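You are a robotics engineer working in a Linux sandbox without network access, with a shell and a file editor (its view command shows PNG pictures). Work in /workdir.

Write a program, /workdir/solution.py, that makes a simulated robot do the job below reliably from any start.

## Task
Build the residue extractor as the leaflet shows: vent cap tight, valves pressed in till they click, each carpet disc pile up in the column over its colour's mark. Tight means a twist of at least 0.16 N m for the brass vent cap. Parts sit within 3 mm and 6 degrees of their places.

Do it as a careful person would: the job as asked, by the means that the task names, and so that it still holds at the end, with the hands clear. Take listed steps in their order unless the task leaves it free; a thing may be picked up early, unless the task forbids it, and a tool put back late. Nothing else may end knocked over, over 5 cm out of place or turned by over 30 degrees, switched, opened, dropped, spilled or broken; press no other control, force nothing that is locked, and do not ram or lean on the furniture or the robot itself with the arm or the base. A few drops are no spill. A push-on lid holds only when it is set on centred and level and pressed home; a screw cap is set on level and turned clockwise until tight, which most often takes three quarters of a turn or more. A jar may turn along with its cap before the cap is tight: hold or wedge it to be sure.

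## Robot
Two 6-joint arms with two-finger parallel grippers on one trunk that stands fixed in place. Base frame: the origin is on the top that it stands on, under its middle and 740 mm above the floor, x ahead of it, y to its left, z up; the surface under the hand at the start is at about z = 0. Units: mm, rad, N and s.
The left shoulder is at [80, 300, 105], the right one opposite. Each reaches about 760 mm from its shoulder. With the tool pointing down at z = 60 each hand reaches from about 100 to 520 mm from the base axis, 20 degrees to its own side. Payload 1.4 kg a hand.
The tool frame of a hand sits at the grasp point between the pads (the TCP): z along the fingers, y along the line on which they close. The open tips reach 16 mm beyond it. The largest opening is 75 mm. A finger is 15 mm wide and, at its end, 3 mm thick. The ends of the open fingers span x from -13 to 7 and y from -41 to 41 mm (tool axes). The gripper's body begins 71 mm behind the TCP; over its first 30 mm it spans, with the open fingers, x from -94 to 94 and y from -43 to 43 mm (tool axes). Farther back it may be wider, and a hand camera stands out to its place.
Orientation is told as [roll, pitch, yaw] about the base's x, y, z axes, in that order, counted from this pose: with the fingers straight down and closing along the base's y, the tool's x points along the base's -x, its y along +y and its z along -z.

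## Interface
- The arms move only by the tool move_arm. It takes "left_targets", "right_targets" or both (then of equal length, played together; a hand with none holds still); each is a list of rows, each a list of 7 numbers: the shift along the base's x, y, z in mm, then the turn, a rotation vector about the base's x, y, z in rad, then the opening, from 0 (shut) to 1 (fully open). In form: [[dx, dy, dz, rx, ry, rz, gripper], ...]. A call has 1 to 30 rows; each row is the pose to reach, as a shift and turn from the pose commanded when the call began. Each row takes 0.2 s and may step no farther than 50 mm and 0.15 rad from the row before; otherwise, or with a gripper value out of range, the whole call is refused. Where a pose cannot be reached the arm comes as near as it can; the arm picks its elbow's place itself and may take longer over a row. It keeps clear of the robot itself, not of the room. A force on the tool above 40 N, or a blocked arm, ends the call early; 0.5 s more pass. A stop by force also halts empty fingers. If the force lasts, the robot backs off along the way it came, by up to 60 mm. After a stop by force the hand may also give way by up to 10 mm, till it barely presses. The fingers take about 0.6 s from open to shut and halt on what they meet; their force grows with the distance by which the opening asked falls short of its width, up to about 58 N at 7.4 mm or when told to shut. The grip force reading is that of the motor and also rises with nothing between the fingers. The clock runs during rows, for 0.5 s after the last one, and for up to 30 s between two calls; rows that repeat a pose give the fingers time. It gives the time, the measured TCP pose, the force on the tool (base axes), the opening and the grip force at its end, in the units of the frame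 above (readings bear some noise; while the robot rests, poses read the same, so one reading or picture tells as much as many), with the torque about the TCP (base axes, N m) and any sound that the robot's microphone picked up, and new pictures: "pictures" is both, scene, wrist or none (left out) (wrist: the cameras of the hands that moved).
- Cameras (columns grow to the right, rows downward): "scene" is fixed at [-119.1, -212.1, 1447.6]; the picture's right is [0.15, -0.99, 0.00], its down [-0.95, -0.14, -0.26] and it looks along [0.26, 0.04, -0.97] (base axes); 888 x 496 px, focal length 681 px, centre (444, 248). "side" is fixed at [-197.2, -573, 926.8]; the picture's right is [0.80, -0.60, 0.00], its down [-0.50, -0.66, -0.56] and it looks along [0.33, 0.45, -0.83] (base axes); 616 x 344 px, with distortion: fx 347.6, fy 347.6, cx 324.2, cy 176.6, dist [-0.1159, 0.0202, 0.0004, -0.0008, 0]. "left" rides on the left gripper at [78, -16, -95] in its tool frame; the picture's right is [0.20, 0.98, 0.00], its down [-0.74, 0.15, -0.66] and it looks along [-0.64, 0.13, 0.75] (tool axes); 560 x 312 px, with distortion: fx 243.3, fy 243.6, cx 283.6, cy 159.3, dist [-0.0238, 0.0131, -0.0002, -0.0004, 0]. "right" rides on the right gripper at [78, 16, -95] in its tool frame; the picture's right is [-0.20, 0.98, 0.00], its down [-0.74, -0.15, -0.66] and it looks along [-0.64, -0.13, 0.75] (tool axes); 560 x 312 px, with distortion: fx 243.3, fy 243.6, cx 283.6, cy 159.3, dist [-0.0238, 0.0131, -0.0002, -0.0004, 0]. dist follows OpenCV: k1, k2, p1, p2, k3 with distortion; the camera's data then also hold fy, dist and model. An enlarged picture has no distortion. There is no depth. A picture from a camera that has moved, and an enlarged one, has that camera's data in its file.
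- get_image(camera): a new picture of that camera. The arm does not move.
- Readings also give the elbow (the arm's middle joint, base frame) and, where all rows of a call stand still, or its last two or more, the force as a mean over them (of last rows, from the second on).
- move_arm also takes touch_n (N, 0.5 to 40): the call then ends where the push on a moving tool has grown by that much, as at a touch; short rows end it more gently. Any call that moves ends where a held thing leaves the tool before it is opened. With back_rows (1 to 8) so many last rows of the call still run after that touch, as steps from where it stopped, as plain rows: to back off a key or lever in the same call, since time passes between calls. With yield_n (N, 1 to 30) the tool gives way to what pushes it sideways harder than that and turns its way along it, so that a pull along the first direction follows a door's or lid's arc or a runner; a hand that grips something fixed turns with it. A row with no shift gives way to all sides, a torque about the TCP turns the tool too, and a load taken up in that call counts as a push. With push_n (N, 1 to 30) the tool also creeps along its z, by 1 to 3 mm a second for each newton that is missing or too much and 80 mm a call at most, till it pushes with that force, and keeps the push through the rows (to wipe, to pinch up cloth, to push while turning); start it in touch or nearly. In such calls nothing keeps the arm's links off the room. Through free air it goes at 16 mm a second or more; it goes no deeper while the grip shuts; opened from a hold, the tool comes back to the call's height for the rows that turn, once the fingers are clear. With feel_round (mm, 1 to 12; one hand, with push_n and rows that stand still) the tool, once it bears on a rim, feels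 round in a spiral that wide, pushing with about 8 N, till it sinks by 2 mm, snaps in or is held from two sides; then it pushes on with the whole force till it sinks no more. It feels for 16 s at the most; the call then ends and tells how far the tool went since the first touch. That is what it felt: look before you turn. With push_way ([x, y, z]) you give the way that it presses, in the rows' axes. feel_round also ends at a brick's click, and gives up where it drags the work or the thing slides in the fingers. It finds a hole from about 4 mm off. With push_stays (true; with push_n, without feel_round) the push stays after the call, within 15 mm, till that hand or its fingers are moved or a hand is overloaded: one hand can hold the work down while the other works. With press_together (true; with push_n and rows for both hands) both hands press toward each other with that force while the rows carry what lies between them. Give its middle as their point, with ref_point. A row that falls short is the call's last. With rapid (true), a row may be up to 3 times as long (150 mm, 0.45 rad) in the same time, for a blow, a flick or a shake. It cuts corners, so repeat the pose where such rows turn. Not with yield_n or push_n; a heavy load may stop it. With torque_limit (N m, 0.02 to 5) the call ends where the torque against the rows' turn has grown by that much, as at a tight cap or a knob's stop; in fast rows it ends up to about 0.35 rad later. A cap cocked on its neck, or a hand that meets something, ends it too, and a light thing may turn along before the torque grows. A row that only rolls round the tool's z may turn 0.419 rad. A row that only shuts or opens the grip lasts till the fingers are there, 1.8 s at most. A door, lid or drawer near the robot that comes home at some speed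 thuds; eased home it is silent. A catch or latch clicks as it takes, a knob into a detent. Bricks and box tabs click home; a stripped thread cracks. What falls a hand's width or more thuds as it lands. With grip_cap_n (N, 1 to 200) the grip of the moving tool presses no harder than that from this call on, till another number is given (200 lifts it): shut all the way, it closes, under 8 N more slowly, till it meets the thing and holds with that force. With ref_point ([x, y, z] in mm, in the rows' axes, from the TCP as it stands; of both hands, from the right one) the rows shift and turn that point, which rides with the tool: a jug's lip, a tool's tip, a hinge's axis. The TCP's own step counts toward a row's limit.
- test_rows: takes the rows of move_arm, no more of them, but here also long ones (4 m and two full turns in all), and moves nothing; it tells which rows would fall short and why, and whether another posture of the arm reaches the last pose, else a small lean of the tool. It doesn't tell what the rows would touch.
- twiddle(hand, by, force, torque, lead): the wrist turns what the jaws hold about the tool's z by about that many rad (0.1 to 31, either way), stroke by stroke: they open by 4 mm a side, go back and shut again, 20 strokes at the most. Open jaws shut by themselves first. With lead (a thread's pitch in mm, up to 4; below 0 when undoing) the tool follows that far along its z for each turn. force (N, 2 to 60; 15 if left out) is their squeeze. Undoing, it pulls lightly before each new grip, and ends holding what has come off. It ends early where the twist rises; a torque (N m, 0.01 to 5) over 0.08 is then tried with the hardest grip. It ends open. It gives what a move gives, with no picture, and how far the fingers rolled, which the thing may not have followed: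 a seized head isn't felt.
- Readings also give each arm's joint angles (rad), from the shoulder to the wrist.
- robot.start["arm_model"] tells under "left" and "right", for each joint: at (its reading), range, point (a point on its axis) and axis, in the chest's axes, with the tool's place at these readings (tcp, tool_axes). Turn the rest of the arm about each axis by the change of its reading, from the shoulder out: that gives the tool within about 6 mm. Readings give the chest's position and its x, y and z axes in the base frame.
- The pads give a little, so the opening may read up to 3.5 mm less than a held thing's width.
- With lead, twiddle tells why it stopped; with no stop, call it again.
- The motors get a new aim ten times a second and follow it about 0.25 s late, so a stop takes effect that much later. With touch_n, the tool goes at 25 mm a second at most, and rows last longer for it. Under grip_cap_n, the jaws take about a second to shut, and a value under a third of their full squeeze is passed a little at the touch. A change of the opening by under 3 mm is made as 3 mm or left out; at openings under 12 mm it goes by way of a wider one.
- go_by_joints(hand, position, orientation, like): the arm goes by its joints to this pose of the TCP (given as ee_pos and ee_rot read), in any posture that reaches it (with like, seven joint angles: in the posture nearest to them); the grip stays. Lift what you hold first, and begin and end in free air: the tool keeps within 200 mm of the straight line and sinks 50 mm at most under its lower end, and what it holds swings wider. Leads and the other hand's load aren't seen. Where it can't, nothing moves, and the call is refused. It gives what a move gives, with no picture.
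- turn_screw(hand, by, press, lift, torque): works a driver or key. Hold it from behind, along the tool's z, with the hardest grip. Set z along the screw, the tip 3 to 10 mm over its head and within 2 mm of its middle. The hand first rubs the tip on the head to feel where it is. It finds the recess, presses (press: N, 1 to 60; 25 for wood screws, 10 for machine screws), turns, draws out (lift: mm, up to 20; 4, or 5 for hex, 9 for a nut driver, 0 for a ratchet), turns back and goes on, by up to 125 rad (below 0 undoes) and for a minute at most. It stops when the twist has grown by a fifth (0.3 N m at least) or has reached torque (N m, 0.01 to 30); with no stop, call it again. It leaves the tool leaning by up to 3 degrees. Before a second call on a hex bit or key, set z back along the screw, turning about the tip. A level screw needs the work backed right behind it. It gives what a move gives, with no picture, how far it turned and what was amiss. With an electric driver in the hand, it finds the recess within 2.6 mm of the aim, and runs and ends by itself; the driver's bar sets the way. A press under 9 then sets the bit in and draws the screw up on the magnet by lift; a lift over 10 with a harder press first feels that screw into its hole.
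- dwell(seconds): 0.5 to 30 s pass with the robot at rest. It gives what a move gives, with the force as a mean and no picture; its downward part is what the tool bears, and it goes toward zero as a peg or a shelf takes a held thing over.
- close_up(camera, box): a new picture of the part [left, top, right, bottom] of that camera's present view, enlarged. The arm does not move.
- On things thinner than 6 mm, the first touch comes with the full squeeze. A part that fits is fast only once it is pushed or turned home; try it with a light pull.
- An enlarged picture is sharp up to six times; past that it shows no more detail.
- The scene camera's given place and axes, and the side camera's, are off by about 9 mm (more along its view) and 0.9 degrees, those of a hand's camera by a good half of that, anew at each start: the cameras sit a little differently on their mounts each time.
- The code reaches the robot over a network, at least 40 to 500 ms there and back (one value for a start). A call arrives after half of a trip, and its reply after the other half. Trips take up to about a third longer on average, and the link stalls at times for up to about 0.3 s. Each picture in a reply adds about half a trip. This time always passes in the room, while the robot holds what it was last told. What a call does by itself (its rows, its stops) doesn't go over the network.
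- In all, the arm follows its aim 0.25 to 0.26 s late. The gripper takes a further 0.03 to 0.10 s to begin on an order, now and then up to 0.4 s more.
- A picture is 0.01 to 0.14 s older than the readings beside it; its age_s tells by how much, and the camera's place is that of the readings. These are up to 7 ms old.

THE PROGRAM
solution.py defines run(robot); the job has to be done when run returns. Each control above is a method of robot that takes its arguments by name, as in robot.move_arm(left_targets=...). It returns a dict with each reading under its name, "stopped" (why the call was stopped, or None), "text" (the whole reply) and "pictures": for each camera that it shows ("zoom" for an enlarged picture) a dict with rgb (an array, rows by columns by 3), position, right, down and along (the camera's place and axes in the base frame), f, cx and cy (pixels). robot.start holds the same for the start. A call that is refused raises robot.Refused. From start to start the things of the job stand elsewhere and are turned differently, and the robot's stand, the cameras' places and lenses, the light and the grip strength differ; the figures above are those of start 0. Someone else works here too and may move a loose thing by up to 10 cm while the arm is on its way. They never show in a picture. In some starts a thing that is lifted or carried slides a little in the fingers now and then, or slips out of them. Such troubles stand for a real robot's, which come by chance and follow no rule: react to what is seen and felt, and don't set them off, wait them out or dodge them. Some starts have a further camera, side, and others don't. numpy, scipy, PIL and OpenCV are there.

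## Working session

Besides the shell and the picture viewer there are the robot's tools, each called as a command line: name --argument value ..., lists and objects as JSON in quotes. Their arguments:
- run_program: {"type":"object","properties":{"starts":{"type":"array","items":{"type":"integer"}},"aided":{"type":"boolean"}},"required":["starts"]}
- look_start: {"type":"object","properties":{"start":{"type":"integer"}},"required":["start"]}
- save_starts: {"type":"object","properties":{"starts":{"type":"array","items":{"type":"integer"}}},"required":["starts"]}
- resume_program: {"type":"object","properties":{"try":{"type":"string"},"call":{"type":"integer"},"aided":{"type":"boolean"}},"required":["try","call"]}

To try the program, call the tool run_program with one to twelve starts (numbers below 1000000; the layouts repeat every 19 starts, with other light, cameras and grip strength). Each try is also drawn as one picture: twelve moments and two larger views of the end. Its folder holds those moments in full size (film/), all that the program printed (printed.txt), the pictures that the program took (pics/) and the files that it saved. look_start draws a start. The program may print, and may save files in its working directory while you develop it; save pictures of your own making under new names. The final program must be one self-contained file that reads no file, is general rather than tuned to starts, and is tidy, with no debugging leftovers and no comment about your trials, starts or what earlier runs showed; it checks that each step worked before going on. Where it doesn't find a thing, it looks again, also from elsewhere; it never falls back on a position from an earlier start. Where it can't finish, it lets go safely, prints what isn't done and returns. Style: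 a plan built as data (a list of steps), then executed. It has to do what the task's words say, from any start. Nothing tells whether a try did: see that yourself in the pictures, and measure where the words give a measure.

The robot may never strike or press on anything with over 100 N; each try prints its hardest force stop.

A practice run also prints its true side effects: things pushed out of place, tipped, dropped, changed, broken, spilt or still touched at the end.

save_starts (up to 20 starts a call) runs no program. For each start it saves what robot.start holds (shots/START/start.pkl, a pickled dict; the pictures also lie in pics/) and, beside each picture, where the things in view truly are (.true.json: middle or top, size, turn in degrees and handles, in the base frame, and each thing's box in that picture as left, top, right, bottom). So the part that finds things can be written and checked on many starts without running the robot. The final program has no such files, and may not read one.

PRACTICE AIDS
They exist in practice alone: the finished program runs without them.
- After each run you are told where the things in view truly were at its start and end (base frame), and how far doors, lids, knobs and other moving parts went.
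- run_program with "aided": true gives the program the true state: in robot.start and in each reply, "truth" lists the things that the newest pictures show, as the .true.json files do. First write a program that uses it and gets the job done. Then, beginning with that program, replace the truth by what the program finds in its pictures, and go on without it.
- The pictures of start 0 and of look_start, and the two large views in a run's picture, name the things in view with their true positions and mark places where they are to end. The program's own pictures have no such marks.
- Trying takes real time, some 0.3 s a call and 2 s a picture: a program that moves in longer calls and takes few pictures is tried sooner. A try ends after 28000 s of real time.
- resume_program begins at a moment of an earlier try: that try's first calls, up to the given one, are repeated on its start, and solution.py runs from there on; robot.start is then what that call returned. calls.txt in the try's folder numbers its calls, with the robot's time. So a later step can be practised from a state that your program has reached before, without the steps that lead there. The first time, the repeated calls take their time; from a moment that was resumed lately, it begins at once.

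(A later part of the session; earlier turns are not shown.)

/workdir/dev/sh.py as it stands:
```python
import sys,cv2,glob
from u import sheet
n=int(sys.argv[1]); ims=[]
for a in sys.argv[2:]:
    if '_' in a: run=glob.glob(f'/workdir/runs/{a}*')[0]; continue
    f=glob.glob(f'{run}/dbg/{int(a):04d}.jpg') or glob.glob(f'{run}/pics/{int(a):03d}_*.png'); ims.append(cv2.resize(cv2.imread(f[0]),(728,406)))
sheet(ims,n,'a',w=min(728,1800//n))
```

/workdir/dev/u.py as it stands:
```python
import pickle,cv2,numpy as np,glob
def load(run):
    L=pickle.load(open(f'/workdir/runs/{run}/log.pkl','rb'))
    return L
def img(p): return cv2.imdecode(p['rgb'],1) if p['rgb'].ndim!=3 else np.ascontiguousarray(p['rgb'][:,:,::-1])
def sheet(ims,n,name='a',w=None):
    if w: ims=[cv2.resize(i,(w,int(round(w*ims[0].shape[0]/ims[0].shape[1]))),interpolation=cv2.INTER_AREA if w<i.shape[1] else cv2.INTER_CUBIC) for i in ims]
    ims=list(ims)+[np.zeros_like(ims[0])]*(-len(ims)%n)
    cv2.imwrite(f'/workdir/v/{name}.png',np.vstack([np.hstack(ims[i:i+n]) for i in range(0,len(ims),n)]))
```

run_program --starts '[214,222,224,225]'

```text
start 214: the program ran to its end; ended at 1258 s after 1041 calls; force stops 0; side effects: none; picture: runs/023_start214/film.png
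truly, at the start (base frame, mm): orange vial rack middle [415.0, 59.0, 31.0], turned -97.0 degrees; white extractor lid middle [431.0, -175.0, 21.0], turned -90.0 degrees; collecting vial middle [146.0, 67.0, 28.0], turned 130.0 degrees; filter column middle [249.0, 389.0, 34.0], turned 35.0 degrees; blue carpet disc middle [131.0, -77.0, 7.0], turned -13.0 degrees; collecting vial middle [33.0, -111.0, 28.0], turned 158.0 degrees; filter column middle [524.0, 270.0, 34.0], turned -41.0 degrees; yellow carpet disc middle [383.0, -380.0, 7.0], turned 119.0 degrees; collecting vial middle [348.0, -218.0, 28.0], turned 95.0 degrees; filter column middle [343.0, 348.0, 34.0], turned -126.0 degrees; red carpet disc middle [335.0, -400.0, 7.0], turned 117.0 degrees; collecting vial middle [156.0, -168.0, 28.0], turned -28.0 degrees; filter column middle [149.0, 249.0, 34.0], turned -107.0 degrees; green carpet disc middle [361.0, -143.0, 7.0], turned -59.0 degrees; teal flow valve middle [310.0, 418.0, 10.0], turned 48.0 degrees; teal flow valve middle [483.0, 57.0, 10.0], turned -7.0 degrees
truly, at the end (base frame, mm): orange vial rack middle [289.0, -11.0, 46.0], turned -90.0 degrees; white extractor lid middle [290.0, -10.0, 101.0], turned -90.0 degrees; collecting vial middle [289.0, 9.0, 47.0], turned 147.0 degrees; filter column middle [249.0, 389.0, 34.0], turned 35.0 degrees; blue carpet disc middle [123.0, -72.0, 7.0], turned -27.0 degrees; collecting vial middle [289.0, -71.0, 47.0], turned -173.0 degrees; filter column middle [524.0, 270.0, 34.0], turned -41.0 degrees; yellow carpet disc middle [383.0, -380.0, 7.0], turned 119.0 degrees; collecting vial middle [289.0, 48.0, 47.0], turned 170.0 degrees; filter column middle [343.0, 348.0, 34.0], turned -126.0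 degrees; red carpet disc middle [335.0, -400.0, 7.0], turned 117.0 degrees; collecting vial middle [289.0, -32.0, 47.0], turned 32.0 degrees; filter column middle [149.0, 249.0, 34.0], turned -107.0 degrees; green carpet disc middle [361.0, -143.0, 7.0], turned -59.0 degrees; teal flow valve middle [176.0, 31.0, 10.0], turned 1.0 degrees; teal flow valve middle [164.0, -74.0, 10.0], turned 133.0 degrees
Trouble: the valve does not sit right
Trouble: the valve does not sit right
Trouble: the valve does not sit right
Trouble: the valve does not sit right
Not done: set valve 2 on its port; press valve 2 home; set valve 3 on its port; press valve 3 home; set valve 4 on its port; press valve 4 home; put column 1 into its valve; put column 2 into its valve; put column 3 into its valve; put column 4 into its valve; put the blue disc into its column; put the yellow disc into its column; put the red disc into its column; put the green disc into its column

start 222: the program ran to its end; ended at 1283 s after 1379 calls; force stops 0; side effects: none; picture: runs/023_start222/film.png
truly, at the start (base frame, mm): orange vial rack middle [435.0, 16.0, 31.0], turned -96.0 degrees; white extractor lid middle [414.0, -193.0, 21.0], turned -93.0 degrees; collecting vial middle [167.0, -53.0, 28.0], turned -78.0 degrees; filter column middle [393.0, 328.0, 34.0], turned -18.0 degrees; blue carpet disc middle [151.0, -253.0, 7.0], turned -1.0 degrees; collecting vial middle [77.0, -12.0, 28.0], turned 71.0 degrees; filter column middle [459.0, 220.0, 34.0], turned 171.0 degrees; yellow carpet disc middle [326.0, -319.0, 7.0], turned -166.0 degrees; collecting vial middle [361.0, -68.0, 28.0], turned 91.0 degrees; filter column middle [124.0, 128.0, 34.0], turned -92.0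 degrees; red carpet disc middle [361.0, -428.0, 7.0], turned -64.0 degrees; collecting vial middle [64.0, -158.0, 28.0], turned 146.0 degrees; filter column middle [271.0, 107.0, 34.0], turned 81.0 degrees; green carpet disc middle [296.0, -469.0, 7.0], turned 24.0 degrees; teal flow valve middle [351.0, 82.0, 10.0], turned 16.0 degrees; teal flow valve middle [343.0, 135.0, 10.0], turned 143.0 degrees
truly, at the end (base frame, mm): orange vial rack middle [289.0, -60.0, 46.0], turned -90.0 degrees; white extractor lid middle [290.0, -60.0, 101.0], turned -90.0 degrees; filter column middle [393.0, 328.0, 34.0], turned -18.0 degrees; blue carpet disc middle [151.0, -253.0, 7.0], turned -1.0 degrees; filter column middle [459.0, 220.0, 34.0], turned 171.0 degrees; yellow carpet disc middle [326.0, -319.0, 7.0], turned -166.0 degrees; filter column middle [124.0, 128.0, 34.0], turned -92.0 degrees; red carpet disc middle [361.0, -428.0, 7.0], turned -64.0 degrees; filter column middle [271.0, 107.0, 34.0], turned 81.0 degrees; green carpet disc middle [296.0, -469.0, 7.0], turned 24.0 degrees; teal flow valve middle [175.0, -79.0, 10.0], turned 156.0 degrees; teal flow valve middle [343.0, 135.0, 10.0], turned 143.0 degrees; teal flow valve middle [112.0, 40.0, 10.0], turned 60.0 degrees; teal flow valve middle [430.0, -86.0, 10.0], turned 136.0 degrees; brass vent cap middle [290.0, -200.0, 89.0], turned -79.0 degrees; disc stand middle [338.0, -353.0, 9.0], turned -89.0 degrees
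Trouble: the cap would not go in
Trouble: the valve would not go in
Trouble: the valve does not sit right
Trouble: the valve does not sit right
Not done: set valve 1 on its port; press valve 1 home; set valve 2 on its port; press valve 2 home; set valve 3 on its port; press valve 3 home; set valve 4 on its port; press valve 4 home; put column 1 into its valve; put column 2 into its valve; put column 3 into its valve; put column 4 into its valve; put the blue disc into its column; put the yellow disc into its column; put the red disc into its column; put the green disc into its column

start 224: the program ran to its end; ended at 1490 s after 966 calls; force stops 0; side effects: none; picture: runs/023_start224/film.png
truly, at the start (base frame, mm): orange vial rack middle [411.0, -1.0, 31.0], turned -91.0 degrees; white extractor lid middle [447.0, -228.0, 21.0], turned -92.0 degrees; collecting vial middle [187.0, 26.0, 28.0], turned 92.0 degrees; filter column middle [132.0, 34.0, 34.0], turned 59.0 degrees; blue carpet disc middle [371.0, -233.0, 7.0], turned -6.0 degrees; collecting vial middle [420.0, -472.0, 28.0], turned -169.0 degrees; filter column middle [219.0, 76.0, 34.0], turned 16.0 degrees; yellow carpet disc middle [253.0, -389.0, 7.0], turned -75.0 degrees; collecting vial middle [89.0, -137.0, 28.0], turned 36.0 degrees; filter column middle [196.0, 297.0, 34.0], turned 31.0 degrees; red carpet disc middle [417.0, -518.0, 7.0], turned -119.0 degrees; collecting vial middle [362.0, -382.0, 28.0], turned -45.0 degrees; filter column middle [484.0, 31.0, 34.0], turned -175.0 degrees; green carpet disc middle [235.0, -328.0, 7.0], turned 8.0 degrees; teal flow valve middle [289.0, 53.0, 10.0], turned 20.0 degrees; teal flow valve middle [324.0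, 251.0, 10.0], turned -113.0 degrees
truly, at the end (base frame, mm): orange vial rack middle [289.0, -111.0, 46.0], turned -90.0 degrees; white extractor lid middle [291.0, -111.0, 101.0], turned -90.0 degrees; collecting vial middle [289.0, -171.0, 47.0], turned 124.0 degrees; filter column middle [132.0, 34.0, 34.0], turned 59.0 degrees; blue carpet disc middle [371.0, -233.0, 7.0], turned -6.0 degrees; collecting vial middle [289.0, -131.0, 47.0], turned -51.0 degrees; filter column middle [219.0, 76.0, 34.0], turned 16.0 degrees; yellow carpet disc middle [253.0, -389.0, 7.0], turned -75.0 degrees; collecting vial middle [289.0, -91.0, 47.0], turned 37.0 degrees; filter column middle [196.0, 297.0, 34.0], turned 31.0 degrees; red carpet disc middle [417.0, -518.0, 7.0], turned -119.0 degrees; collecting vial middle [289.0, -51.0, 47.0], turned 60.0 degrees; filter column middle [484.0, 31.0, 34.0], turned -175.0 degrees; green carpet disc middle [235.0, -328.0, 7.0], turned 8.0 degrees; teal flow valve middle [74.0, 145.0, 10.0], turned 45.0 degrees; teal flow valve middle [475.0, -115.0, 10.0], turned -54.0 degrees
Trouble: the valve does not sit right
Trouble: the valve does not sit right
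Trouble: the valve does not sit right
Trouble: the valve would not go in
Not done: set valve 1 on its port; press valve 1 home; set valve 2 on its port; press valve 2 home; set valve 3 on its port; press valve 3 home; set valve 4 on its port; press valve 4 home; put column 1 into its valve; put column 2 into its valve; put column 3 into its valve; put column 4 into its valve; put the blue disc into its column; put the yellow disc into its column; put the red disc into its column; put the green disc into its column

start 225: the program ran to its end; ended at 278 s after 255 calls; force stops 0; side effects: none; picture: runs/023_start225/film.png
truly, at the start (base frame, mm): orange vial rack middle [440.0, -121.0, 31.0], turned -83.0 degrees; white extractor lid middle [434.0, -349.0, 21.0], turned -92.0 degrees; collecting vial middle [329.0, -425.0, 28.0], turned 2.0 degrees; filter column middle [361.0, -5.0, 34.0], turned -36.0 degrees; blue carpet disc middle [359.0, -314.0, 7.0], turned -171.0 degrees; collecting vial middle [312.0, -586.0, 28.0], turned -169.0 degrees; filter column middle [119.0, -28.0, 34.0], turned 40.0 degrees; yellow carpet disc middle [410.0, -575.0, 7.0], turned 17.0 degrees; collecting vial middle [133.0, -172.0, 28.0], turned 133.0 degrees; filter column middle [167.0, -118.0, 34.0], turned 63.0 degrees; collecting vial middle [547.0, -478.0, 28.0], turned -93.0 degrees; filter column middle [216.0, -31.0, 34.0], turned -52.0 degrees; green carpet disc middle [152.0, -581.0, 7.0], turned -98.0 degrees; teal flow valve middle [231.0, 185.0, 10.0], turned 116.0 degrees; teal flow valve middle [468.0, 96.0, 10.0], turned -54.0 degrees; teal flow valve middle [307.0, 152.0, 10.0], turned -163.0 degrees
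truly, at the end (base frame, mm): orange vial rack middle [440.0, -121.0, 31.0], turned -83.0 degrees; white extractor lid middle [434.0, -349.0, 21.0], turned -92.0 degrees; collecting vial middle [329.0, -425.0, 28.0], turned 2.0 degrees; filter column middle [361.0, -5.0, 34.0], turned -36.0 degrees; blue carpet disc middle [359.0, -314.0, 7.0], turned -171.0 degrees; collecting vial middle [312.0, -586.0, 28.0], turned -169.0 degrees; filter column middle [119.0, -28.0, 34.0], turned 40.0 degrees; yellow carpet disc middle [410.0, -575.0, 7.0], turned 17.0 degrees; collecting vial middle [133.0, -172.0, 28.0], turned 133.0 degrees; filter column middle [167.0, -118.0, 34.0], turned 63.0 degrees; red carpet disc middle [114.0, -380.0, 7.0], turned 129.0 degrees; collecting vial middle [547.0, -478.0, 28.0], turned -93.0 degrees; filter column middle [216.0, -31.0, 34.0], turned -52.0 degrees; green carpet disc middle [152.0, -581.0, 7.0], turned -98.0 degrees; teal flow valve middle [231.0, 185.0, 10.0], turned 116.0 degrees; teal flow valve middle [468.0, 96.0, 10.0], turned -54.0 degrees
Trouble: the right arm was stopped: stopped in row 28 (right hand): the arm was blocked (arm near the robot's body); the commanded pose is now the measured one
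Trouble: there is no room for the fingers at the cap
Trouble: the right arm did not get where it was sent
Trouble: there is no room for the fingers at the cap
Not done: set the vent cap on; screw the vent cap tight; put the rack into the tank; put vial 1 into the rack; put vial 2 into the rack; put vial 3 into the rack; put vial 4 into the rack; put the lid on; set valve 1 on its port; press valve 1 home; set valve 2 on its port; press valve 2 home; set valve 3 on its port; press valve 3 home; set valve 4 on its port; press valve 4 home; put column 1 into its valve; put column 2 into its valve; put column 3 into its valve; put column 4 into its valve; put the blue disc into its column; put the yellow disc into its column; put the red disc into its column; put the green disc into its column
```

```bash
cd /workdir; grep -E "=====|TROUBLE" runs/023_start214/out.txt; awk '/set valve 1/{p=1} p' runs/023_start214/out.txt | grep -v "  ok " | grep -v "     fit " | cut -c1-200 | head -150
```

```text
[91 151s] ===== set the vent cap on cpu 33.27
[235 208s] ===== screw the vent cap tight cpu 35.99
[299 342s] ===== put the rack into the tank cpu 38.06
[342 400s] ===== put vial 1 into the rack cpu 40.98
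[405 481s] ===== put vial 2 into the rack cpu 47.39
[441 535s] ===== put vial 3 into the rack cpu 51.06
[518 606s] ===== put vial 4 into the rack cpu 57.00
[602 709s] ===== put the lid on cpu 64.46
[649 769s] ===== set valve 1 on its port cpu 67.45
[691 834s]   TROUBLE the valve does not sit right
[691 834s] ===== set valve 1 on its port cpu 70.60
[774 924s]   TROUBLE the valve does not sit right
[774 924s] ===== set valve 1 on its port cpu 76.62
[850 1038s]   TROUBLE the valve does not sit right
[850 1038s] ===== set valve 1 on its port cpu 84.98
[916 1125s] ===== press valve 1 home cpu 90.97
[934 1149s] ===== set valve 2 on its port cpu 91.57
[989 1192s] ===== set valve 2 on its port cpu 93.70
[1040 1254s]   TROUBLE the valve does not sit right
[649 769s] ===== set valve 1 on its port cpu 67.45
[649 769s]   PICK left valve@[308,417,10] final lean 80 h 27 cost 0.01 0.00
[653 786s]   recheck left valve@[308,417,10]
[654 786s]   confirm left valve@[308,417,10] 0.48
[658 790s]     steer [0.7 1.4 0.3] [ 0.3 -0.3 -0.4] -> [0.2 0.3 0.7] in 1
[659 792s]     pinch 18.40 of 19 F 17.50
[660 793s]   insert left <Seat> <Stance>
[663 805s]   face right <(7, 3)> <function> [[-1.   -0.18  2.48 -0.54  0.04  0.01] [-1.   -0.15  2.52 -0.62  0.05  0.01]] -> True
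[663 805s]   watchers left <Seat> <Stance> -> [left right]
[665 805s]       NOFIT right rack m 0.19/0.22 n 196 sur 1 0.8px [-0.7 -0.3 -0.7 -0.1  0.1  0.1]
[667 805s]     placing valve aside 1.81 lean 1.67 depth -9.27 seen [base valve lid]
[667 805s]   line_up left [left right] <Seat>
[671 811s]     steer [-1.1 -1.3 -6.3] [-1.5 -1.4 -0. ] -> [-0.1 -0.2  0. ] in 4
[673 811s]     placing valve aside 0.66 lean 0.96 depth -2.93 seen [base valve lid]
[676 813s]     placing valve aside 0.67 lean 0.89 depth 1.43 seen [base valve lid]
[676 813s]   enter left [left right] <Seat> -> True
[680 819s]     pushed [-1.   -0.12 -1.53] 
[681 820s]   ! move_arm None [heard: thud]
[684 822s]       NOFIT left valve m 0.06/0.16 n 108 sur 7 3.7px [-0.2 -0.1 -7.8 -1.4 -1.2 -0. ]
[684 822s]       NOFIT right valve m 0.07/0.08 n 180 sur 1 3.7px [-0.   0.1 -1.4 -0.8 -1.   0. ]
[684 822s]     placing valve aside 0.00 lean 0.00 depth 3.00 seen [base lid]
[684 822s]   visit [287.42 -71.47 134.87] [[-174.55 -149.09   82.78] [-75.2   95.49 -43.51] [-175.77 -147.96   87.05]]
[686 832s]   face right <(5, 3)> <function> -> True
[686 832s]   inspect right
[688 832s]       NOFIT right valve m 0.09/0.19 n 173 sur 10 3.8px [-1.3 -2.  -8.4 -0.8 -0.1 -0. ]
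[688 832s]     placing valve aside 0.00 lean 0.00 depth 3.00 seen [base lid]
[688 832s]   visit [288.18 -69.94 135.83] [[-174.55 -149.09   82.78] [-75.2   95.49 -43.51] [-175.77 -147.96   87.05]]
[689 834s]   face right <(5, 3)> <function> -> True
[689 834s]   inspect right
[691 834s]       NOFIT right valve m 0.10/0.20 n 174 sur 4 3.9px [-1.3  1.1 -6.3 -0.6  0.1 -0. ]
[691 834s]     placing valve aside 0.00 lean 0.00 depth 3.00 seen [base lid]
[691 834s]   forget valve@[288,-71,136]
[691 834s]   verify [left right] <Seat> valve@[288,-71,136] [1 14] -> False
[691 834s]   TROUBLE the valve does not sit right
[691 834s] ===== set valve 1 on its port cpu 70.60
[691 834s]   recover
[691 834s]   back_off left
[691 834s]   back_off right
[691 834s]   complete
[691 834s]   visit [ 360. -120.   15.] []
[692 838s]   face right <(5, 3)> <function> -> True
[692 838s]   inspect right
[693 838s]   sweep right <(3156,)>
[697 838s]   visit [180. -60.  15.] []
[698 843s]   face right <(5, 3)> <function> -> True
[698 843s]   inspect right
[699 843s]       NOFIT right rack m 0.24/0.28 n 258 sur 2 0.8px [-1.2 -1.3 -1.3 -0.1  0.2 -0.2]
[699 843s]   sweep right <(3156,)>
[700 843s]       NOFIT right rack m 0.24/0.27 n 266 sur 2 0.8px [-0.6 -0.3 -0.2  0.   0.  -0.1]
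[701 843s]     sightings valve0.43@[208,31]
[702 843s]   visit [207.65  31.08   9.58] []
[704 853s]   face left <(5, 3)> <function> -> True
[704 853s]   inspect left
[705 853s]   examine left [207.65  31.08   9.58]
[706 853s]     sightings valve0.61@[206,30]
[706 853s]   visit [206.26  30.11   9.63] [[-58.53 102.87 232.44]]
[707 857s]   face left <(5, 3)> <function> -> True
[707 857s]   inspect left
[708 857s]   confirm left valve@[207,30,10]
[735 857s]   PICK right valve@[171,5,10] final lean 80 h 27 cost 0.40 0.04
[738 876s]   recheck right valve@[171,5,10]
[739 876s]   confirm right valve@[171,5,10] 0.48
[743 880s]     steer [-0.  -0.9 -0. ] [-0.2 -0.2 -0. ] -> [ 0.3 -0.7  0.1] in 1
[744 882s]     pinch 18.00 of 19 F 16.60
[745 884s]   insert right <Seat> <Stance>
[747 894s]   face left <(7, 3)> <function> [[ 0.8  -0.79  2.76 -0.22  0.01 -0.  ] [ 0.79 -0.76  2.82 -0.31  0.01  0.  ]] -> True
[747 894s]   watchers right <Seat> <Stance> -> [right left]
[748 894s]       group 2 m 0.64 n 355 sur 3 [ 0.2 -0.2  1.6  0.7 -0.4 -0. ]
[751 894s]     placing valve aside 1.13 lean 1.33 depth -14.92 seen [valve lid]
[751 894s]   line_up right [right left] <Seat>
[754 899s]     steer [  0.7   0.4 -11.9] [ 1.7 -0.7 -0. ] -> [-0.2 -0.1  0.2] in 3
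[756 899s]     placing valve aside 0.63 lean 0.46 depth -1.87 seen [valve lid]
[759 902s]     placing valve aside 0.62 lean 0.86 depth 1.94 seen [valve lid]
[759 902s]   enter right [right left] <Seat> -> True
[763 907s]     pushed [ 0.33 -0.   -1.33] 
[767 910s]       NOFIT right valve m 0.11/0.18 n 109 sur 10 3.4px [-0.2  0.7 -9.3 -0.6 -0.4  0. ]
[767 910s]       NOFIT left valve m 0.03/0.11 n 174 sur 10 3.8px [ 1.2  0.5 -8.5  1.6  0.1 -0. ]
[767 910s]     placing valve aside 0.00 lean 0.00 depth 3.00 seen [lid]
[767 910s]   visit [288.87 -70.41 135.35] [[-116.92  197.49   83.22] [-98.26 -74.29 -50.49] [-117.29  196.17   86.64]]
[769 921s]   face right <(5, 3)> <function> -> True
[769 921s]   inspect right
[771 921s]       NOFIT right valve m 0.09/0.21 n 173 sur 6 3.9px [-0.8  1.5 -5.1  1.5 -3.3 -0. ]
[771 921s]     placing valve aside 0.00 lean 0.00 depth 3.00 seen [base lid]
[771 921s]   visit [289.08 -72.51 135.44] [[-116.92  197.49   83.22] [-98.26 -74.29 -50.49] [-117.29  196.17   86.64]]
[772 924s]   face right <(5, 3)> <function> -> True
[772 924s]   inspect right
[774 924s]       NOFIT right valve m 0.09/0.15 n 173 sur 7 3.9px [-1.5 -1.7 -7.3 -1.6  0.6 -0. ]
[774 924s]     placing valve aside 0.00 lean 0.00 depth 3.00 seen [base lid]
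[774 924s]   forget valve@[290,-73,136]
[774 924s]   verify [right left] <Seat> valve@[290,-73,136] [1 14] -> False
[774 924s]   TROUBLE the valve does not sit right
[774 924s] ===== set valve 1 on its port cpu 76.62
[774 924s]   recover
[774 924s]   back_off left
[774 924s]   back_off right
[774 924s]   complete
[774 924s]   visit [ 360. -120.   15.] []
[775 928s]   face right <(5, 3)> <function> -> True
[775 928s]   inspect right
[776 928s]   sweep right <(3156,)>
[780 928s]   visit [ 280. -460.   15.] []
[781 933s]   face right <(5, 3)> <function> -> True
[781 933s]   inspect right
[782 933s]   sweep right <(3156,)>
[785 933s]   visit [180. -60.  15.] []
[786 942s]   face right <(5, 3)> <function> -> True
[786 942s]   inspect right
[787 942s]       NOFIT right rack m 0.23/0.25 n 135 sur 4 0.8px [ 1.7 -0.2  3.1 -0.4 -0.6  0. ]
[787 942s]       NOFIT right foot m 0.89/0.83 n 21 sur 1 0.7px [-1.3 -0.2  0.1 -0.   0.   0.1]
[787 942s]   sweep right <(3156,)>
[788 942s]       NOFIT right rack m 0.24/0.25 n 135 sur 4 0.9px [ 1.1  0.   3.7 -0.3 -0.5  0.1]
[788 942s]       NOFIT right foot m 0.89/0.84 n 21 sur 1 0.7px [-1.2 -0.2  0.  -0.   0.   0.1]
[789 942s]   visit [340.  20.  15.] []
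[792 955s]   face left <(5, 3)> <function> -> True
[792 955s]   inspect left
[793 955s]   sweep left <(3156,)>
[795 955s]     sightings valve0.49@[489,-36] valve0.48@[489,-37] valve0.42@[488,-25]
[795 955s]   visit [488.61 -36.45   9.59] [[-129.67  178.39  237.79]]
[798 968s]   face right <(5, 3)> <function> -> True
[798 968s]   inspect right
[799 968s]   confirm right valve@[488,-36,10]
[800 968s]   PICK left valve@[463,205,9] final lean 80 h 27 cost 0.16 0.00
[803 981s]   recheck left valve@[463,205,9]
[804 981s]   confirm left valve@[463,205,9] 0.48
[809 987s]     steer [ 3.5 -1.2  0.8] [-0.5 -0.9  0.2] -> [ 0.1  0.2 -0. ] in 2
[810 989s]     pinch 17.90 of 19 F 20.10
[811 990s]   insert left <Seat> <Stance>
[813 1001s]   face right <(7, 3)> <function> [[-1.   -0.18  2.48 -0.56  0.05 -0.01] [-1.   -0.14  2.52 -0.64  0.05 -0.01]] -> True
[813 1001s]   watchers left <Seat> <Stance> -> [left right]
[815 1001s]       NOFIT right rack m 0.26/0.26 n 181 sur 0 0.8px [-0.4 -0.   1.3  0.3 -0.1  0.2]
[817 1001s]     placing valve aside 2.46 lean 1.25 depth -12.21 seen [base lid valve]
[817 1001s]   line_up left [left right] <Seat>
[819 1005s]     steer [-0.6  2.5 -9.2] [-0.2 -1.5  0. ] -> [0.1 0.2 0.1] in 2
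[821 1005s]     placing valve aside 1.70 lean 0.20 depth -1.45 seen [lid valve]
[825 1010s]     steer [ 0.1 -1.5  1.6] [-0.2 -0.1  0. ] -> [ 0.1  0.2 -0.5] in 4
[827 1010s]     placing valve aside 1.40 lean 1.07 depth -3.60 seen [base lid valve]
[830 1014s]     steer [-0.9  1.3 -0.6] [ 0.7 -0.5  0. ] -> [0.2 0.3 0.2] in 3
[832 1014s]     placing valve aside 0.17 lean 0.78 depth -3.53 seen [base lid valve]
[835 1016s]     placing valve aside 0.40 lean 0.87 depth 1.01 seen [base lid valve]
[835 1016s]   enter left [left right] <Seat> -> True
[839 1022s]     pushed [-0.73  0.15 -1.27] 
[843 1025s]       NOFIT left valve m 0.09/0.19 n 125 sur 6 3.6px [ 0.1 -0.1 -7.5 -0.6  0.3 -0. ]
[843 1025s]       NOFIT right valve m 0.07/0.09 n 180 sur 1 3.7px [ 0.4 -0.3 -1.  -0.  -0.7  0. ]
[843 1025s]     placing valve aside 0.00 lean 0.00 depth 3.00 seen [base lid]
[843 1025s]   visit [288.35 -71.49 135.29] [[-172.51 -148.3    81.46] [-75.41  97.06 -44.11] [-173.1  -147.9    86.09]]
[845 1035s]   face right <(5, 3)> <function> -> True
[845 1035s]   inspect right
[847 1035s]       NOFIT right valve m 0.08/0.20 n 174 sur 5 3.9px [-0.4 -1.2 -6.  -0.7 -2.3 -0. ]
[847 1035s]     placing valve aside 0.00 lean 0.00 depth 3.00 seen [base lid]
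[847 1035s]   visit [289.49 -72.29 137.41] [[-172.51 -148.3    81.46] [-75.41  97.06 -44.11] [-173.1  -147.9    86.09]]
```

```bash
cd /workdir/dev; python sh.py 3 023_start214 672 673 675 676 683 684; cat ../src/p3_parts.py
```

```text
# ------------------------------------------------------------------- parts
# A part's frame lies in the middle of its underside, z up as it is installed.

STATIONS = (-60, -20, 20, 60)
SLAB, DECK = 6.6, 14.5
TANK_RIM = 86.7
STUB = (140.0, 0.0, 91.4)
RACK_FLOOR, RACK_RIM = 3.2, 24.8
LID_LIP, PORT_TOP = 8.0, 41.0
VALVE_SPIGOT, VALVE_TOP = 11.0, 34.0
CUP_FLOOR, CUP_RIM = 56.0, 66.5

TINTS = {"blue": (0.58, 0.66, 1), "yellow": (1, 0.81, 0.38), "red": (1, 0.48, 0.46), "green": (0.75, 1, 0.71),
         "teal": (0.4, 0.98, 1), "tan": (1, 0.86, 0.65), "orange": (1, 0.46, 0.2), "grey": (1, 1, 1)}
PILES = ("blue", "yellow", "red", "green")
NEUTRAL = ("white", "grey", "dark")


def base_shape():
    shape = Shape().block((-104.6, 165), (-67.3, 43.3), (0, DECK))
    shape.block((96.2, 158), (-19.4, 19.4), (DECK, 49.2)).box((105, 150), (-38, -19), (DECK, 56))
    shape.frame_of_box((-96, 96), (-37, 37), (DECK, TANK_RIM))
    shape.rectangle((-90, 90), (-31, 31), TANK_RIM)
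    for sign in (-1, 1):
        shape.box((-96, 96), (31 * sign, 37 * sign), (DECK, TANK_RIM), opaque=False)
        shape.box((90 * sign, 96 * sign), (-37, 37), (DECK, TANK_RIM), opaque=False)
    for x in STATIONS:
        shape.rectangle((x - 13.1, x + 13.1), (-62.1, -43.9), DECK)
        shape.flat_patch(tuple(TINTS) + NEUTRAL, (x - 9, x + 9), (-59, -48), DECK)
    shape.flat_patch(("dark", "grey"), (85, 160), (-64, -46), DECK)
    return shape.turned((6.6, 49.2), (6.6, 80), (3.8, 80), (3.8, STUB[2]), at=STUB[:2])


def rack_shape():
    shape = Shape().block((-88.9, 88.9), (-29.8, 29.8), (0, RACK_FLOOR))
    shape.block((-2.8, 2.8), (-13.4, 13.4), (RACK_FLOOR, 61.7))
    for x in STATIONS:
        shape.turned((14.7, RACK_FLOOR), (14.7, RACK_RIM), at=(x, 0))
        shape.rings((14.7, RACK_FLOOR), (14.7, RACK_RIM), (11.4, RACK_RIM), at=(x, 0))
    return shape.flat_patch(("orange", "red"), (-82, 82), (-24, 24), RACK_FLOOR)


def lid_shape():
    shape = Shape().block((-95.9, 95.9), (-36.9, 36.9), (LID_LIP, 13.5))
    shape.block((-83.4, 83.4), (-13.8, 13.8), (13.5, 27.7)).box((-89, 89), (-30, 30), (0, LID_LIP))
    shape.rectangle((-89, 89), (-30, 30), 0)
    for x in STATIONS:
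        shape.turned((7.7, 27.7), (7.7, PORT_TOP), at=(x, 0))
        shape.rings((7.7, 27.7), (7.7, PORT_TOP - 0.3), (5.3, PORT_TOP), at=(x, 0))
    return shape.flat_patch(("white",), (-90, 90), (-31, 31), 13.5)


def valve_shape():
    shape = Shape().turned((3.9, 1.5), (3.9, VALVE_SPIGOT), (9.4, VALVE_SPIGOT), (9.5, VALVE_TOP))
    shape.round_patch(("teal",), (9.5, 15), (9.5, 22), (9.5, 29))
    shape.round_patch(("teal",), (7, VALVE_TOP), facing=1).round_patch(("teal",), (7, VALVE_SPIGOT), facing=-1)
    return shape.rings((2.6, 0), (9.4, VALVE_SPIGOT), (9.6, 19), (9.5, VALVE_TOP), (4.5, VALVE_TOP))


def column_shape():
    shape = Shape().turned((3.4, 1), (3.4, 13), (9.5, 19), (9.5, 47.4), (14.4, 54.6), (14.4, CUP_RIM))
    shape.round_patch(("tan",), (9.5, 26), (9.5, 33)).round_patch(NEUTRAL, (14.4, 59), (14.4, 63))
    shape.round_patch(("white", "grey"), (12.8, CUP_RIM), facing=1)
    return shape.rings((2.5, 0), (9.5, 21.3), (9.5, 37.2), (14.4, 57), (14.4, CUP_RIM - 0.4),
                       (11.1, CUP_RIM))


def vial_shape():
    shape = Shape().turned((11, 0), (11, 36.4), opaque=False).turned((11, 36.4), (11, 47.5))
    shape.turned((11, 47.5), (11, 56), opaque=False)
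    shape.round_patch(NEUTRAL, (11, 12), (11, 24), (11, 42)).round_patch(NEUTRAL, (4, 56), (8, 56), facing=1)
    return shape.rings((11, 0), (11, 36.4), (11, 47.5), (11, 56))


def disc_shape():
    shape = Shape(0.65).turned((10.45, 0), (10.45, 2.5), (9.6, 2.5), (9.6, 12.5))
    shape.round_patch(PILES, (3, 12.5), (6.5, 12.5), facing=1)
    shape.round_patch(PILES + ("tan", "dark"), (9.6, 6), (9.6, 9.5))
    shape.round_patch(("tan",), (3, 0), (7, 0), facing=-1)
    return shape.rings((10.45, 0), (10.45, 2.5), (9.4, 12.6))


def cap_shape():
    shape = Shape().turned((13.7, 0), (13.6, 16.6))
    brass = ("yellow", "tan", "orange")
    shape.round_patch(brass, (6, 16.6), (11, 16.6), facing=1).round_patch(brass, (13.7, 4), (13.7, 10))
    shape.round_patch(brass, (9, 0), (12, 0), facing=-1)
    return shape.rings((13.7, 0), (13.7, 12.9), (13.5, 16.6), (10.5, 0), (5, 0))


def plate_shape():
    shape = Shape().block((-102.6, 102.6), (-50.2, 50.2), (0, SLAB))
    for at in itertools.product((-81, -27, 27, 81), (-28.2, 28.2)):
        shape.turned((8.8, SLAB), (8.8, 19.6), at=at).rings((8.8, 19.6), (4.4, 19.6), at=at)
    return shape.flat_patch(("dark",), (-95, 95), (-12, 12), SLAB)


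def strip_shape():
    shape = Shape().block((-102.6, 102.6), (-22.4, 22.4), (0, SLAB))
    for x in (-81, -27, 27, 81):
        shape.turned((7.9, SLAB), (7.9, 15.2), at=(x, 0)).rings((7.9, 15.2), at=(x, 0))
    return shape.flat_patch(("dark", "grey"), (-96, 96), (-17, 17), SLAB)


def leaflet_shape():
    """A board that leans back from its lower edge, with all that may be behind it."""
    board, shape = turn(1, -np.pi / 3), Shape()
    for corners in ([(300, 214), (0, 214), (0, -214), (300, -214)], [(96, 203), (96, -203)], [(7, 0), (272, 0)],
                    [(184, 203), (184, -203)], [(11, -17), (11, -184), (80, -184), (80, -17), (11, -17)]):
        shape.line(*carry(board, [(v, u, 0) for v, u in corners]))
    shape.flat_patch(("white", "grey", "tan"), (15, 85), (150, 195), 0, board)
    shape.flat_patch(("dark",), (14, 34), (-178, -150), 0, board)
    return shape.bulk([(x, y, z) for x, z in ((1, 0), (153, 264), (165, 264), (165, 0)) for y in (-215, 215)])


def foot_shape():
    shape = Shape().box((-35, 35), (-100, 100), (0, 2)).line((35, -92, 1), (35, 92, 1))
    for sign in (-1, 1):
        shape.line((-28, 100 * sign, 1), (27, 100 * sign, 1))
    for at in itertools.product((-20, 20), (-90, -50, 50, 90)):
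        shape.rings((2.8, 2), at=at)
    return shape


SHAPES = {"base": base_shape(), "rack": rack_shape(), "lid": lid_shape(), "valve": valve_shape(),
          "column": column_shape(), "vial": vial_shape(), "disc": disc_shape(), "cap": cap_shape(),
          "plate": plate_shape(), "strip": strip_shape(), "leaflet": leaflet_shape(),
          "foot": foot_shape()}
```

View /workdir/v/a.png

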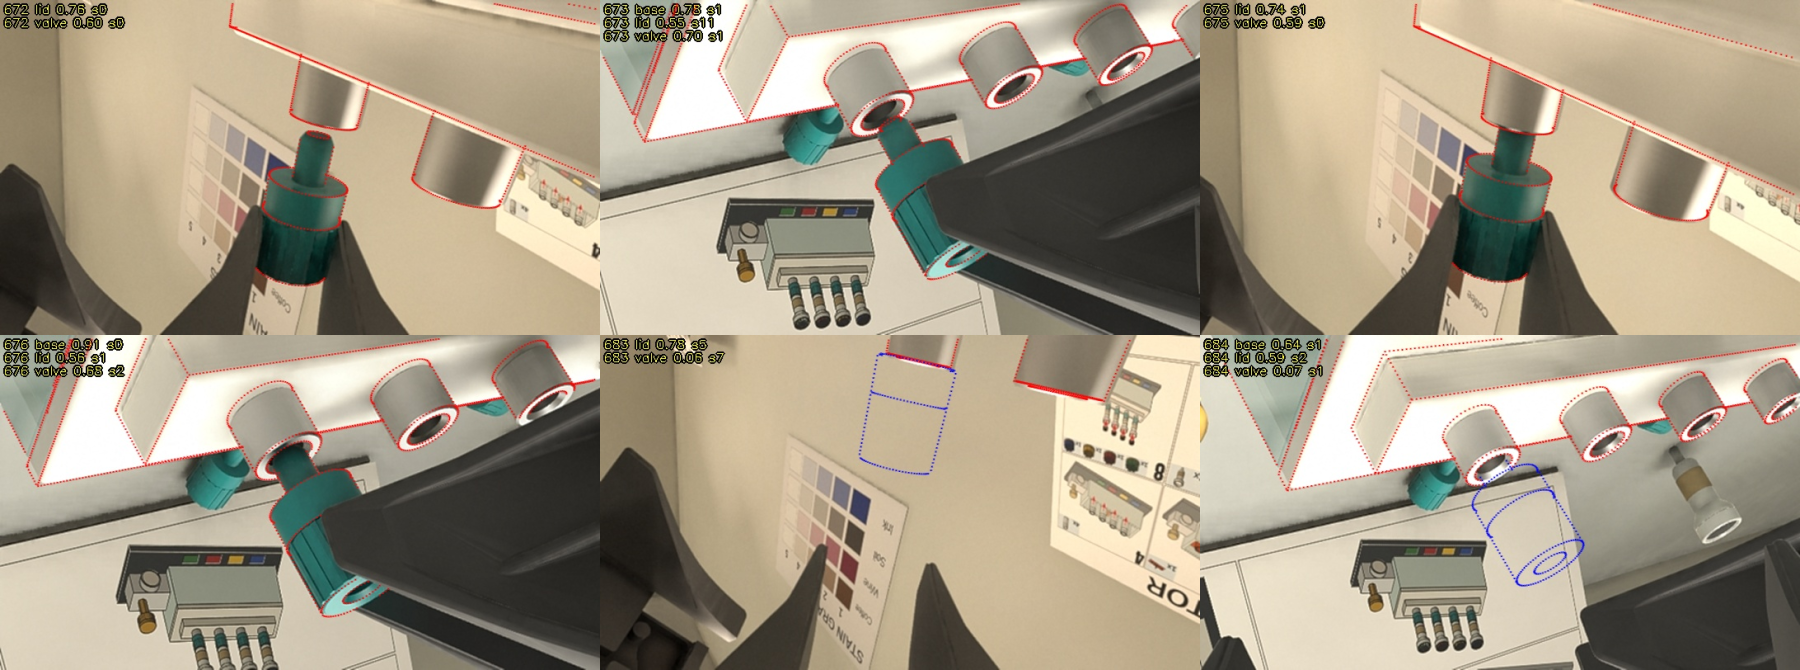

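```bash
cd /workdir; for r in 214 222 224; do echo "#### $r"; awk '/set valve 1/{p=1} p' runs/023_start$r/out.txt | grep -E "=====|TROUBLE|PICK|placing|pushed|heard|enter|pinch|verify" | cut -c1-150 | grep -v "lean 0.00 depth 3.00"; done; cat dev/t55.py
```

```text
#### 214
[649 769s] ===== set valve 1 on its port cpu 67.45
[649 769s]   PICK left valve@[308,417,10] final lean 80 h 27 cost 0.01 0.00
[659 792s]     pinch 18.40 of 19 F 17.50
[667 805s]     placing valve aside 1.81 lean 1.67 depth -9.27 seen [base valve lid]
[673 811s]     placing valve aside 0.66 lean 0.96 depth -2.93 seen [base valve lid]
[676 813s]     placing valve aside 0.67 lean 0.89 depth 1.43 seen [base valve lid]
[676 813s]   enter left [left right] <Seat> -> True
[680 819s]     pushed [-1.   -0.12 -1.53] 
[681 820s]   ! move_arm None [heard: thud]
[691 834s]   verify [left right] <Seat> valve@[288,-71,136] [1 14] -> False
[691 834s]   TROUBLE the valve does not sit right
[691 834s] ===== set valve 1 on its port cpu 70.60
[735 857s]   PICK right valve@[171,5,10] final lean 80 h 27 cost 0.40 0.04
[744 882s]     pinch 18.00 of 19 F 16.60
[751 894s]     placing valve aside 1.13 lean 1.33 depth -14.92 seen [valve lid]
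[756 899s]     placing valve aside 0.63 lean 0.46 depth -1.87 seen [valve lid]
[759 902s]     placing valve aside 0.62 lean 0.86 depth 1.94 seen [valve lid]
[759 902s]   enter right [right left] <Seat> -> True
[763 907s]     pushed [ 0.33 -0.   -1.33] 
[774 924s]   verify [right left] <Seat> valve@[290,-73,136] [1 14] -> False
[774 924s]   TROUBLE the valve does not sit right
[774 924s] ===== set valve 1 on its port cpu 76.62
[800 968s]   PICK left valve@[463,205,9] final lean 80 h 27 cost 0.16 0.00
[810 989s]     pinch 17.90 of 19 F 20.10
[817 1001s]     placing valve aside 2.46 lean 1.25 depth -12.21 seen [base lid valve]
[821 1005s]     placing valve aside 1.70 lean 0.20 depth -1.45 seen [lid valve]
[827 1010s]     placing valve aside 1.40 lean 1.07 depth -3.60 seen [base lid valve]
[832 1014s]     placing valve aside 0.17 lean 0.78 depth -3.53 seen [base lid valve]
[835 1016s]     placing valve aside 0.40 lean 0.87 depth 1.01 seen [base lid valve]
[835 1016s]   enter left [left right] <Seat> -> True
[839 1022s]     pushed [-0.73  0.15 -1.27] 
[850 1038s]   verify [left right] <Seat> valve@[288,-71,137] [1 14] -> False
[850 1038s]   TROUBLE the valve does not sit right
[850 1038s] ===== set valve 1 on its port cpu 84.98
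[863 1055s]   PICK right valve@[491,-38,10] final lean 88 h 23 cost 0.09 0.36
[872 1068s]     pinch 18.20 of 19 F 17.00
[879 1083s]     placing valve aside 5.30 lean 1.44 depth -15.97 seen [base lid valve]
[884 1088s]     placing valve aside 1.58 lean 0.88 depth -1.30 seen [base lid valve]
[888 1090s]     placing valve aside 1.35 lean 0.32 depth -3.22 seen [base lid valve]
[894 1096s]     placing valve aside 1.18 lean 0.93 depth -1.69 seen [base lid valve]
[897 1097s]     placing valve aside 0.93 lean 1.03 depth -2.26 seen [base lid valve]
[901 1100s]     placing valve aside 0.43 lean 1.03 depth -3.58 seen [base lid valve]
[904 1103s]     placing valve aside 0.17 lean 0.86 depth 1.61 seen [base lid valve]
[904 1103s]   enter right [right left] <Seat> -> True
[908 1108s]     pushed [-0.35  0.33 -0.94] 
[912 1111s]     placing valve aside 0.15 lean 1.98 depth 0.98 seen [valve lid]
[916 1125s]     placing valve aside 0.25 lean 3.10 depth 1.67 seen [base lid valve]
[916 1125s]   verify [right left] <Seat> valve@[289,-71,137] [1 14] -> True
[916 1125s] ===== press valve 1 home cpu 90.97
[924 1138s]     pinch 18.10 of 19 F 51.20
[929 1144s]   ! move_arm None [heard: snap]
[931 1146s]     pushed [ 0.49 -0.65 -9.71] heard: snap
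[934 1149s]     placing valve aside 0.20 lean 1.74 depth 10.97 seen [base lid valve]
[934 1149s]   verify [right] <Seat> valve@[289,-70,128] [9.20 14.00] -> True
[934 1149s] ===== set valve 2 on its port cpu 91.57
[966 1149s]   PICK left valve@[481,55,10] to T[120.   17.    9.6]z[-0. -1.  0.] lean 112 h 27 cost 0.01 0.00
[980 1176s]     pinch 18.20 of 19 F 16.90
[989 1192s] ===== set valve 2 on its port cpu 93.70
[989 1192s]   PICK left valve@[118,0,10] final lean 88 h 27 cost 0.00 0.01
[998 1203s]     pinch 18.40 of 19 F 16.40
[1005 1215s]     placing valve aside 4.15 lean 0.87 depth -10.42 seen [valve lid]
[1014 1224s]     placing valve aside 1.81 lean 0.70 depth 0.32 seen [base valve lid]
[1018 1227s]     placing valve aside 2.28 lean 0.37 depth -3.42 seen [base valve lid]
[1022 1230s]     placing valve aside 0.21 lean 0.25 depth -2.54 seen [base valve lid]
[1025 1232s]     placing valve aside 0.37 lean 0.53 depth 1.28 seen [base valve lid]
[1025 1232s]   enter left [left right] <Seat> -> True
[1029 1238s]     pushed [ 1.04  0.7  -1.45] 
[1031 1241s]   ! move_arm None [heard: thud]
[1040 1254s]   verify [left right] <Seat> valve@[289,-31,135] [1 14] -> False
[1040 1254s]   TROUBLE the valve does not sit right
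#### 222
[1144 1001s] ===== set valve 1 on its port cpu 87.00
[1151 1001s]   PICK left valve@[97,-79,10] final lean 88 h 23 cost 0.03 0.13
[1167 1029s]     pinch 18.00 of 19 F 16.50
[1174 1041s]     placing valve aside 5.01 lean 0.34 depth -9.50 seen [base lid valve]
[1181 1048s]     placing valve aside 0.99 lean 0.46 depth -3.02 seen [lid valve]
[1184 1050s]     placing valve aside 0.18 lean 1.20 depth -4.51 seen [base lid valve]
[1187 1052s]     placing valve aside 3.42 lean 0.25 depth -1.22 seen [base lid valve]
[1187 1052s]   enter left [left right] <Seat> -> False
[1192 1056s]     placing valve aside 0.86 lean 1.28 depth -2.69 seen [lid valve]
[1196 1059s]     placing valve aside 0.28 lean 0.92 depth -2.95 seen [lid valve]
[1199 1061s]     placing valve aside 1.21 lean 0.74 depth -1.44 seen [lid valve]
[1199 1061s]   enter left [left right] <Seat> -> False
[1204 1065s]     placing valve aside 0.58 lean 0.96 depth -2.00 seen [lid valve]
[1207 1068s]     placing valve aside 1.71 lean 1.16 depth -1.32 seen [lid valve]
[1207 1068s]   enter left [left right] <Seat> -> False
[1212 1072s]     placing valve aside 0.42 lean 0.69 depth -1.85 seen [lid valve]
[1215 1074s]     placing valve aside 2.66 lean 1.15 depth -1.11 seen [lid valve]
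[1215 1074s]   enter left [left right] <Seat> -> False
[1216 1076s]   TROUBLE the valve would not go in
[1216 1076s] ===== set valve 1 on its port cpu 91.19
[1232 1097s]   PICK left valve@[257,319,9] final lean 88 h 27 cost 0.00 0.00
[1241 1108s]     pinch 18.20 of 19 F 16.80
[1249 1121s]     placing valve aside 6.46 lean 1.90 depth -12.17 seen [base lid valve]
[1253 1124s]     placing valve aside 0.20 lean 1.69 depth -3.43 seen [base lid valve]
[1256 1127s]     placing valve aside 0.18 lean 2.35 depth 1.43 seen [base lid valve]
[1256 1127s]   enter left [left right] <Seat> -> True
[1260 1132s]     pushed [0.97 0.25 0.12] 
[1271 1149s]   verify [left right] <Seat> valve@[286,-123,134] [1 14] -> False
[1271 1149s]   TROUBLE the valve does not sit right
[1271 1149s] ===== set valve 1 on its port cpu 95.15
[1287 1173s]   PICK left valve@[349,78,10] final lean 88 h 27 cost 0.04 0.00
[1299 1192s]     pinch 18.20 of 19 F 17.80
[1307 1205s]     placing valve aside 3.91 lean 0.82 depth -10.18 seen [base lid valve]
[1316 1214s]     placing valve aside 1.76 lean 0.77 depth -1.72 seen [base lid valve]
[1324 1221s]     placing valve aside 3.12 lean 1.12 depth -2.15 seen [base lid valve]
[1332 1228s]     placing valve aside 1.17 lean 1.06 depth -2.35 seen [base lid valve]
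[1338 1233s]     placing valve aside 0.20 lean 0.46 depth -2.74 seen [base lid valve]
[1341 1235s]     placing valve aside 2.58 lean 0.28 depth 4.82 seen [base lid valve]
[1341 1235s]   enter left [left right] <Seat> -> False
[1351 1245s]     placing valve aside 3.11 lean 0.79 depth -5.25 seen [base lid valve]
[1360 1253s]     placing valve aside 0.30 lean 0.35 depth -2.88 seen [lid valve]
[1363 1255s]     placing valve aside 0.24 lean 0.40 depth 1.30 seen [lid valve]
[1363 1255s]   enter left [left right] <Seat> -> True
[1367 1260s]     pushed [-0.08  0.13 -0.85] 
[1378 1278s]   verify [left right] <Seat> valve@[287,-123,134] [1 14] -> False
[1378 1278s]   TROUBLE the valve does not sit right
#### 224
[561 894s] ===== set valve 1 on its port cpu 91.58
[561 894s]   PICK left valve@[293,52,9] final lean 80 h 27 cost 0.06 0.00
[568 913s]     pinch 18.10 of 19 F 16.50
[576 929s]     placing valve aside 2.00 lean 1.06 depth -17.17 seen [valve lid base]
[579 933s]     placing valve aside 0.41 lean 1.31 depth -2.35 seen [valve lid base]
[582 935s]     placing valve aside 0.39 lean 1.35 depth 1.80 seen [valve lid base]
[582 935s]   enter left [left right] <Seat> -> True
[586 942s]     pushed [-0.4   0.12 -1.46] 
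[598 964s]   verify [left right] <Seat> valve@[293,-170,135] [1 14] -> False
[598 964s]   TROUBLE the valve does not sit right
[598 964s] ===== set valve 1 on its port cpu 94.87
[695 1131s]   PICK left valve@[329,251,10] final lean 80 h 27 cost 0.24 0.00
[710 1160s]     pinch 18.00 of 19 F 16.20
[717 1174s]     placing valve aside 4.16 lean 0.70 depth -17.07 seen [lid valve base]
[722 1181s]     placing valve aside 1.17 lean 0.64 depth -1.64 seen [lid valve base]
[725 1183s]     placing valve aside 0.39 lean 1.09 depth -3.79 seen [lid valve base]
[728 1186s]     placing valve aside 8.00 lean 0.50 depth 2.30 seen [lid valve base]
[728 1186s]   enter left [left right] <Seat> -> False
[734 1192s]     placing valve aside 6.09 lean 2.13 depth -4.39 seen [lid valve]
[741 1199s]     placing valve aside 0.42 lean 1.68 depth -0.35 seen [lid valve]
[748 1207s]     placing valve aside 2.05 lean 1.19 depth -0.50 seen [lid valve]
[753 1212s]     placing valve aside 0.40 lean 1.07 depth -2.31 seen [lid valve]
[756 1216s]     placing valve aside 0.50 lean 0.52 depth 1.83 seen [lid valve]
[756 1216s]   enter left [left right] <Seat> -> True
[760 1223s]     pushed [ 0.4   0.02 -0.81] 
[761 1224s]   ! move_arm None [heard: thud]
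[772 1245s]   verify [left right] <Seat> valve@[292,-171,132] [1 14] -> False
[772 1245s]   TROUBLE the valve does not sit right
[772 1245s] ===== set valve 1 on its port cpu 113.63
[793 1267s]   PICK right valve@[501,-305,10] final lean 48 h 23 cost 0.19 0.29
[801 1280s]     pinch 18.10 of 19 F 16.30
[809 1300s]     placing valve aside 4.00 lean 1.31 depth -8.32 seen [lid valve base]
[815 1307s]     placing valve aside 0.92 lean 1.36 depth -1.81 seen [lid valve base]
[819 1311s]     placing valve aside 1.51 lean 1.56 depth -2.49 seen [lid valve base]
[822 1313s]     placing valve aside 1.12 lean 1.07 depth -3.06 seen [lid valve base]
[826 1317s]     placing valve aside 0.28 lean 1.29 depth -2.44 seen [lid valve base]
[829 1320s]     placing valve aside 0.41 lean 0.26 depth 2.44 seen [lid valve base]
[829 1320s]   enter right [right left] <Seat> -> True
[833 1326s]     pushed [-0.3   0.46  0.23] 
[834 1328s]   ! move_arm None [heard: thud]
[844 1343s]   verify [right left] <Seat> valve@[295,-171,135] [1 14] -> False
[844 1343s]   TROUBLE the valve does not sit right
[844 1343s] ===== set valve 1 on its port cpu 119.96
[863 1354s]   PICK left valve@[186,-147,10] final lean 88 h 23 cost 0.15 0.13
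[874 1386s]     pinch 18.30 of 19 F 16.10
[881 1400s]     placing valve aside 3.41 lean 1.34 depth -10.16 seen [lid valve base]
[887 1408s]     placing valve aside 2.67 lean 1.28 depth -1.91 seen [lid valve base]
[892 1414s]     placing valve aside 8.55 lean 1.37 depth -5.06 seen [lid valve base]
[898 1421s]     placing valve aside 2.45 lean 0.47 depth -3.93 seen [lid valve base]
[902 1424s]     placing valve aside 0.19 lean 0.58 depth -3.09 seen [lid valve base]
[905 1427s]     placing valve aside 5.00 lean 2.20 depth -3.37 seen [lid valve base]
[905 1427s]   enter left [left right] <Seat> -> False
[912 1435s]     placing valve aside 0.56 lean 0.61 depth -4.14 seen [lid valve base]
[915 1438s]     placing valve aside 0.10 lean 0.13 depth -3.71 seen [lid valve base]
[918 1440s]     placing valve aside 1.61 lean 0.75 depth -4.03 seen [lid valve base]
[918 1440s]   enter left [left right] <Seat> -> False
[922 1444s]     placing valve aside 0.26 lean 0.34 depth -3.82 seen [lid valve base]
[925 1447s]     placing valve aside 2.11 lean 0.30 depth -4.02 seen [lid valve base]
[925 1447s]   enter left [left right] <Seat> -> False
[929 1451s]     placing valve aside 0.11 lean 0.88 depth -3.78 seen [lid valve base]
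[932 1454s]     placing valve aside 2.28 lean 0.30 depth -3.91 seen [lid valve base]
[932 1454s]   enter left [left right] <Seat> -> False
[933 1456s]   TROUBLE the valve would not go in
from d1 import *
import sys
np.set_printoptions(precision=3)
run=sys.argv[1]; L=pickle.load(open(rundir(run)+'/log.pkl','rb'))
for n in map(int,sys.argv[2:]):
    m,k,r=L[n-1]
    print(n,m,{a:(np.array(b)[[0,-1]].round(2).tolist(),len(b)) if 'targets' in a else b for a,b in k.items()})
    for h in('left','right'):
        if h+'_targets' in k or k.get('hand')==h: print('   ',r[h+'_ee_pos'],r[h+'_joint angles'],r[h+'_force'],r['time_s'],r['text'].split('\n')[-1][:200])
```

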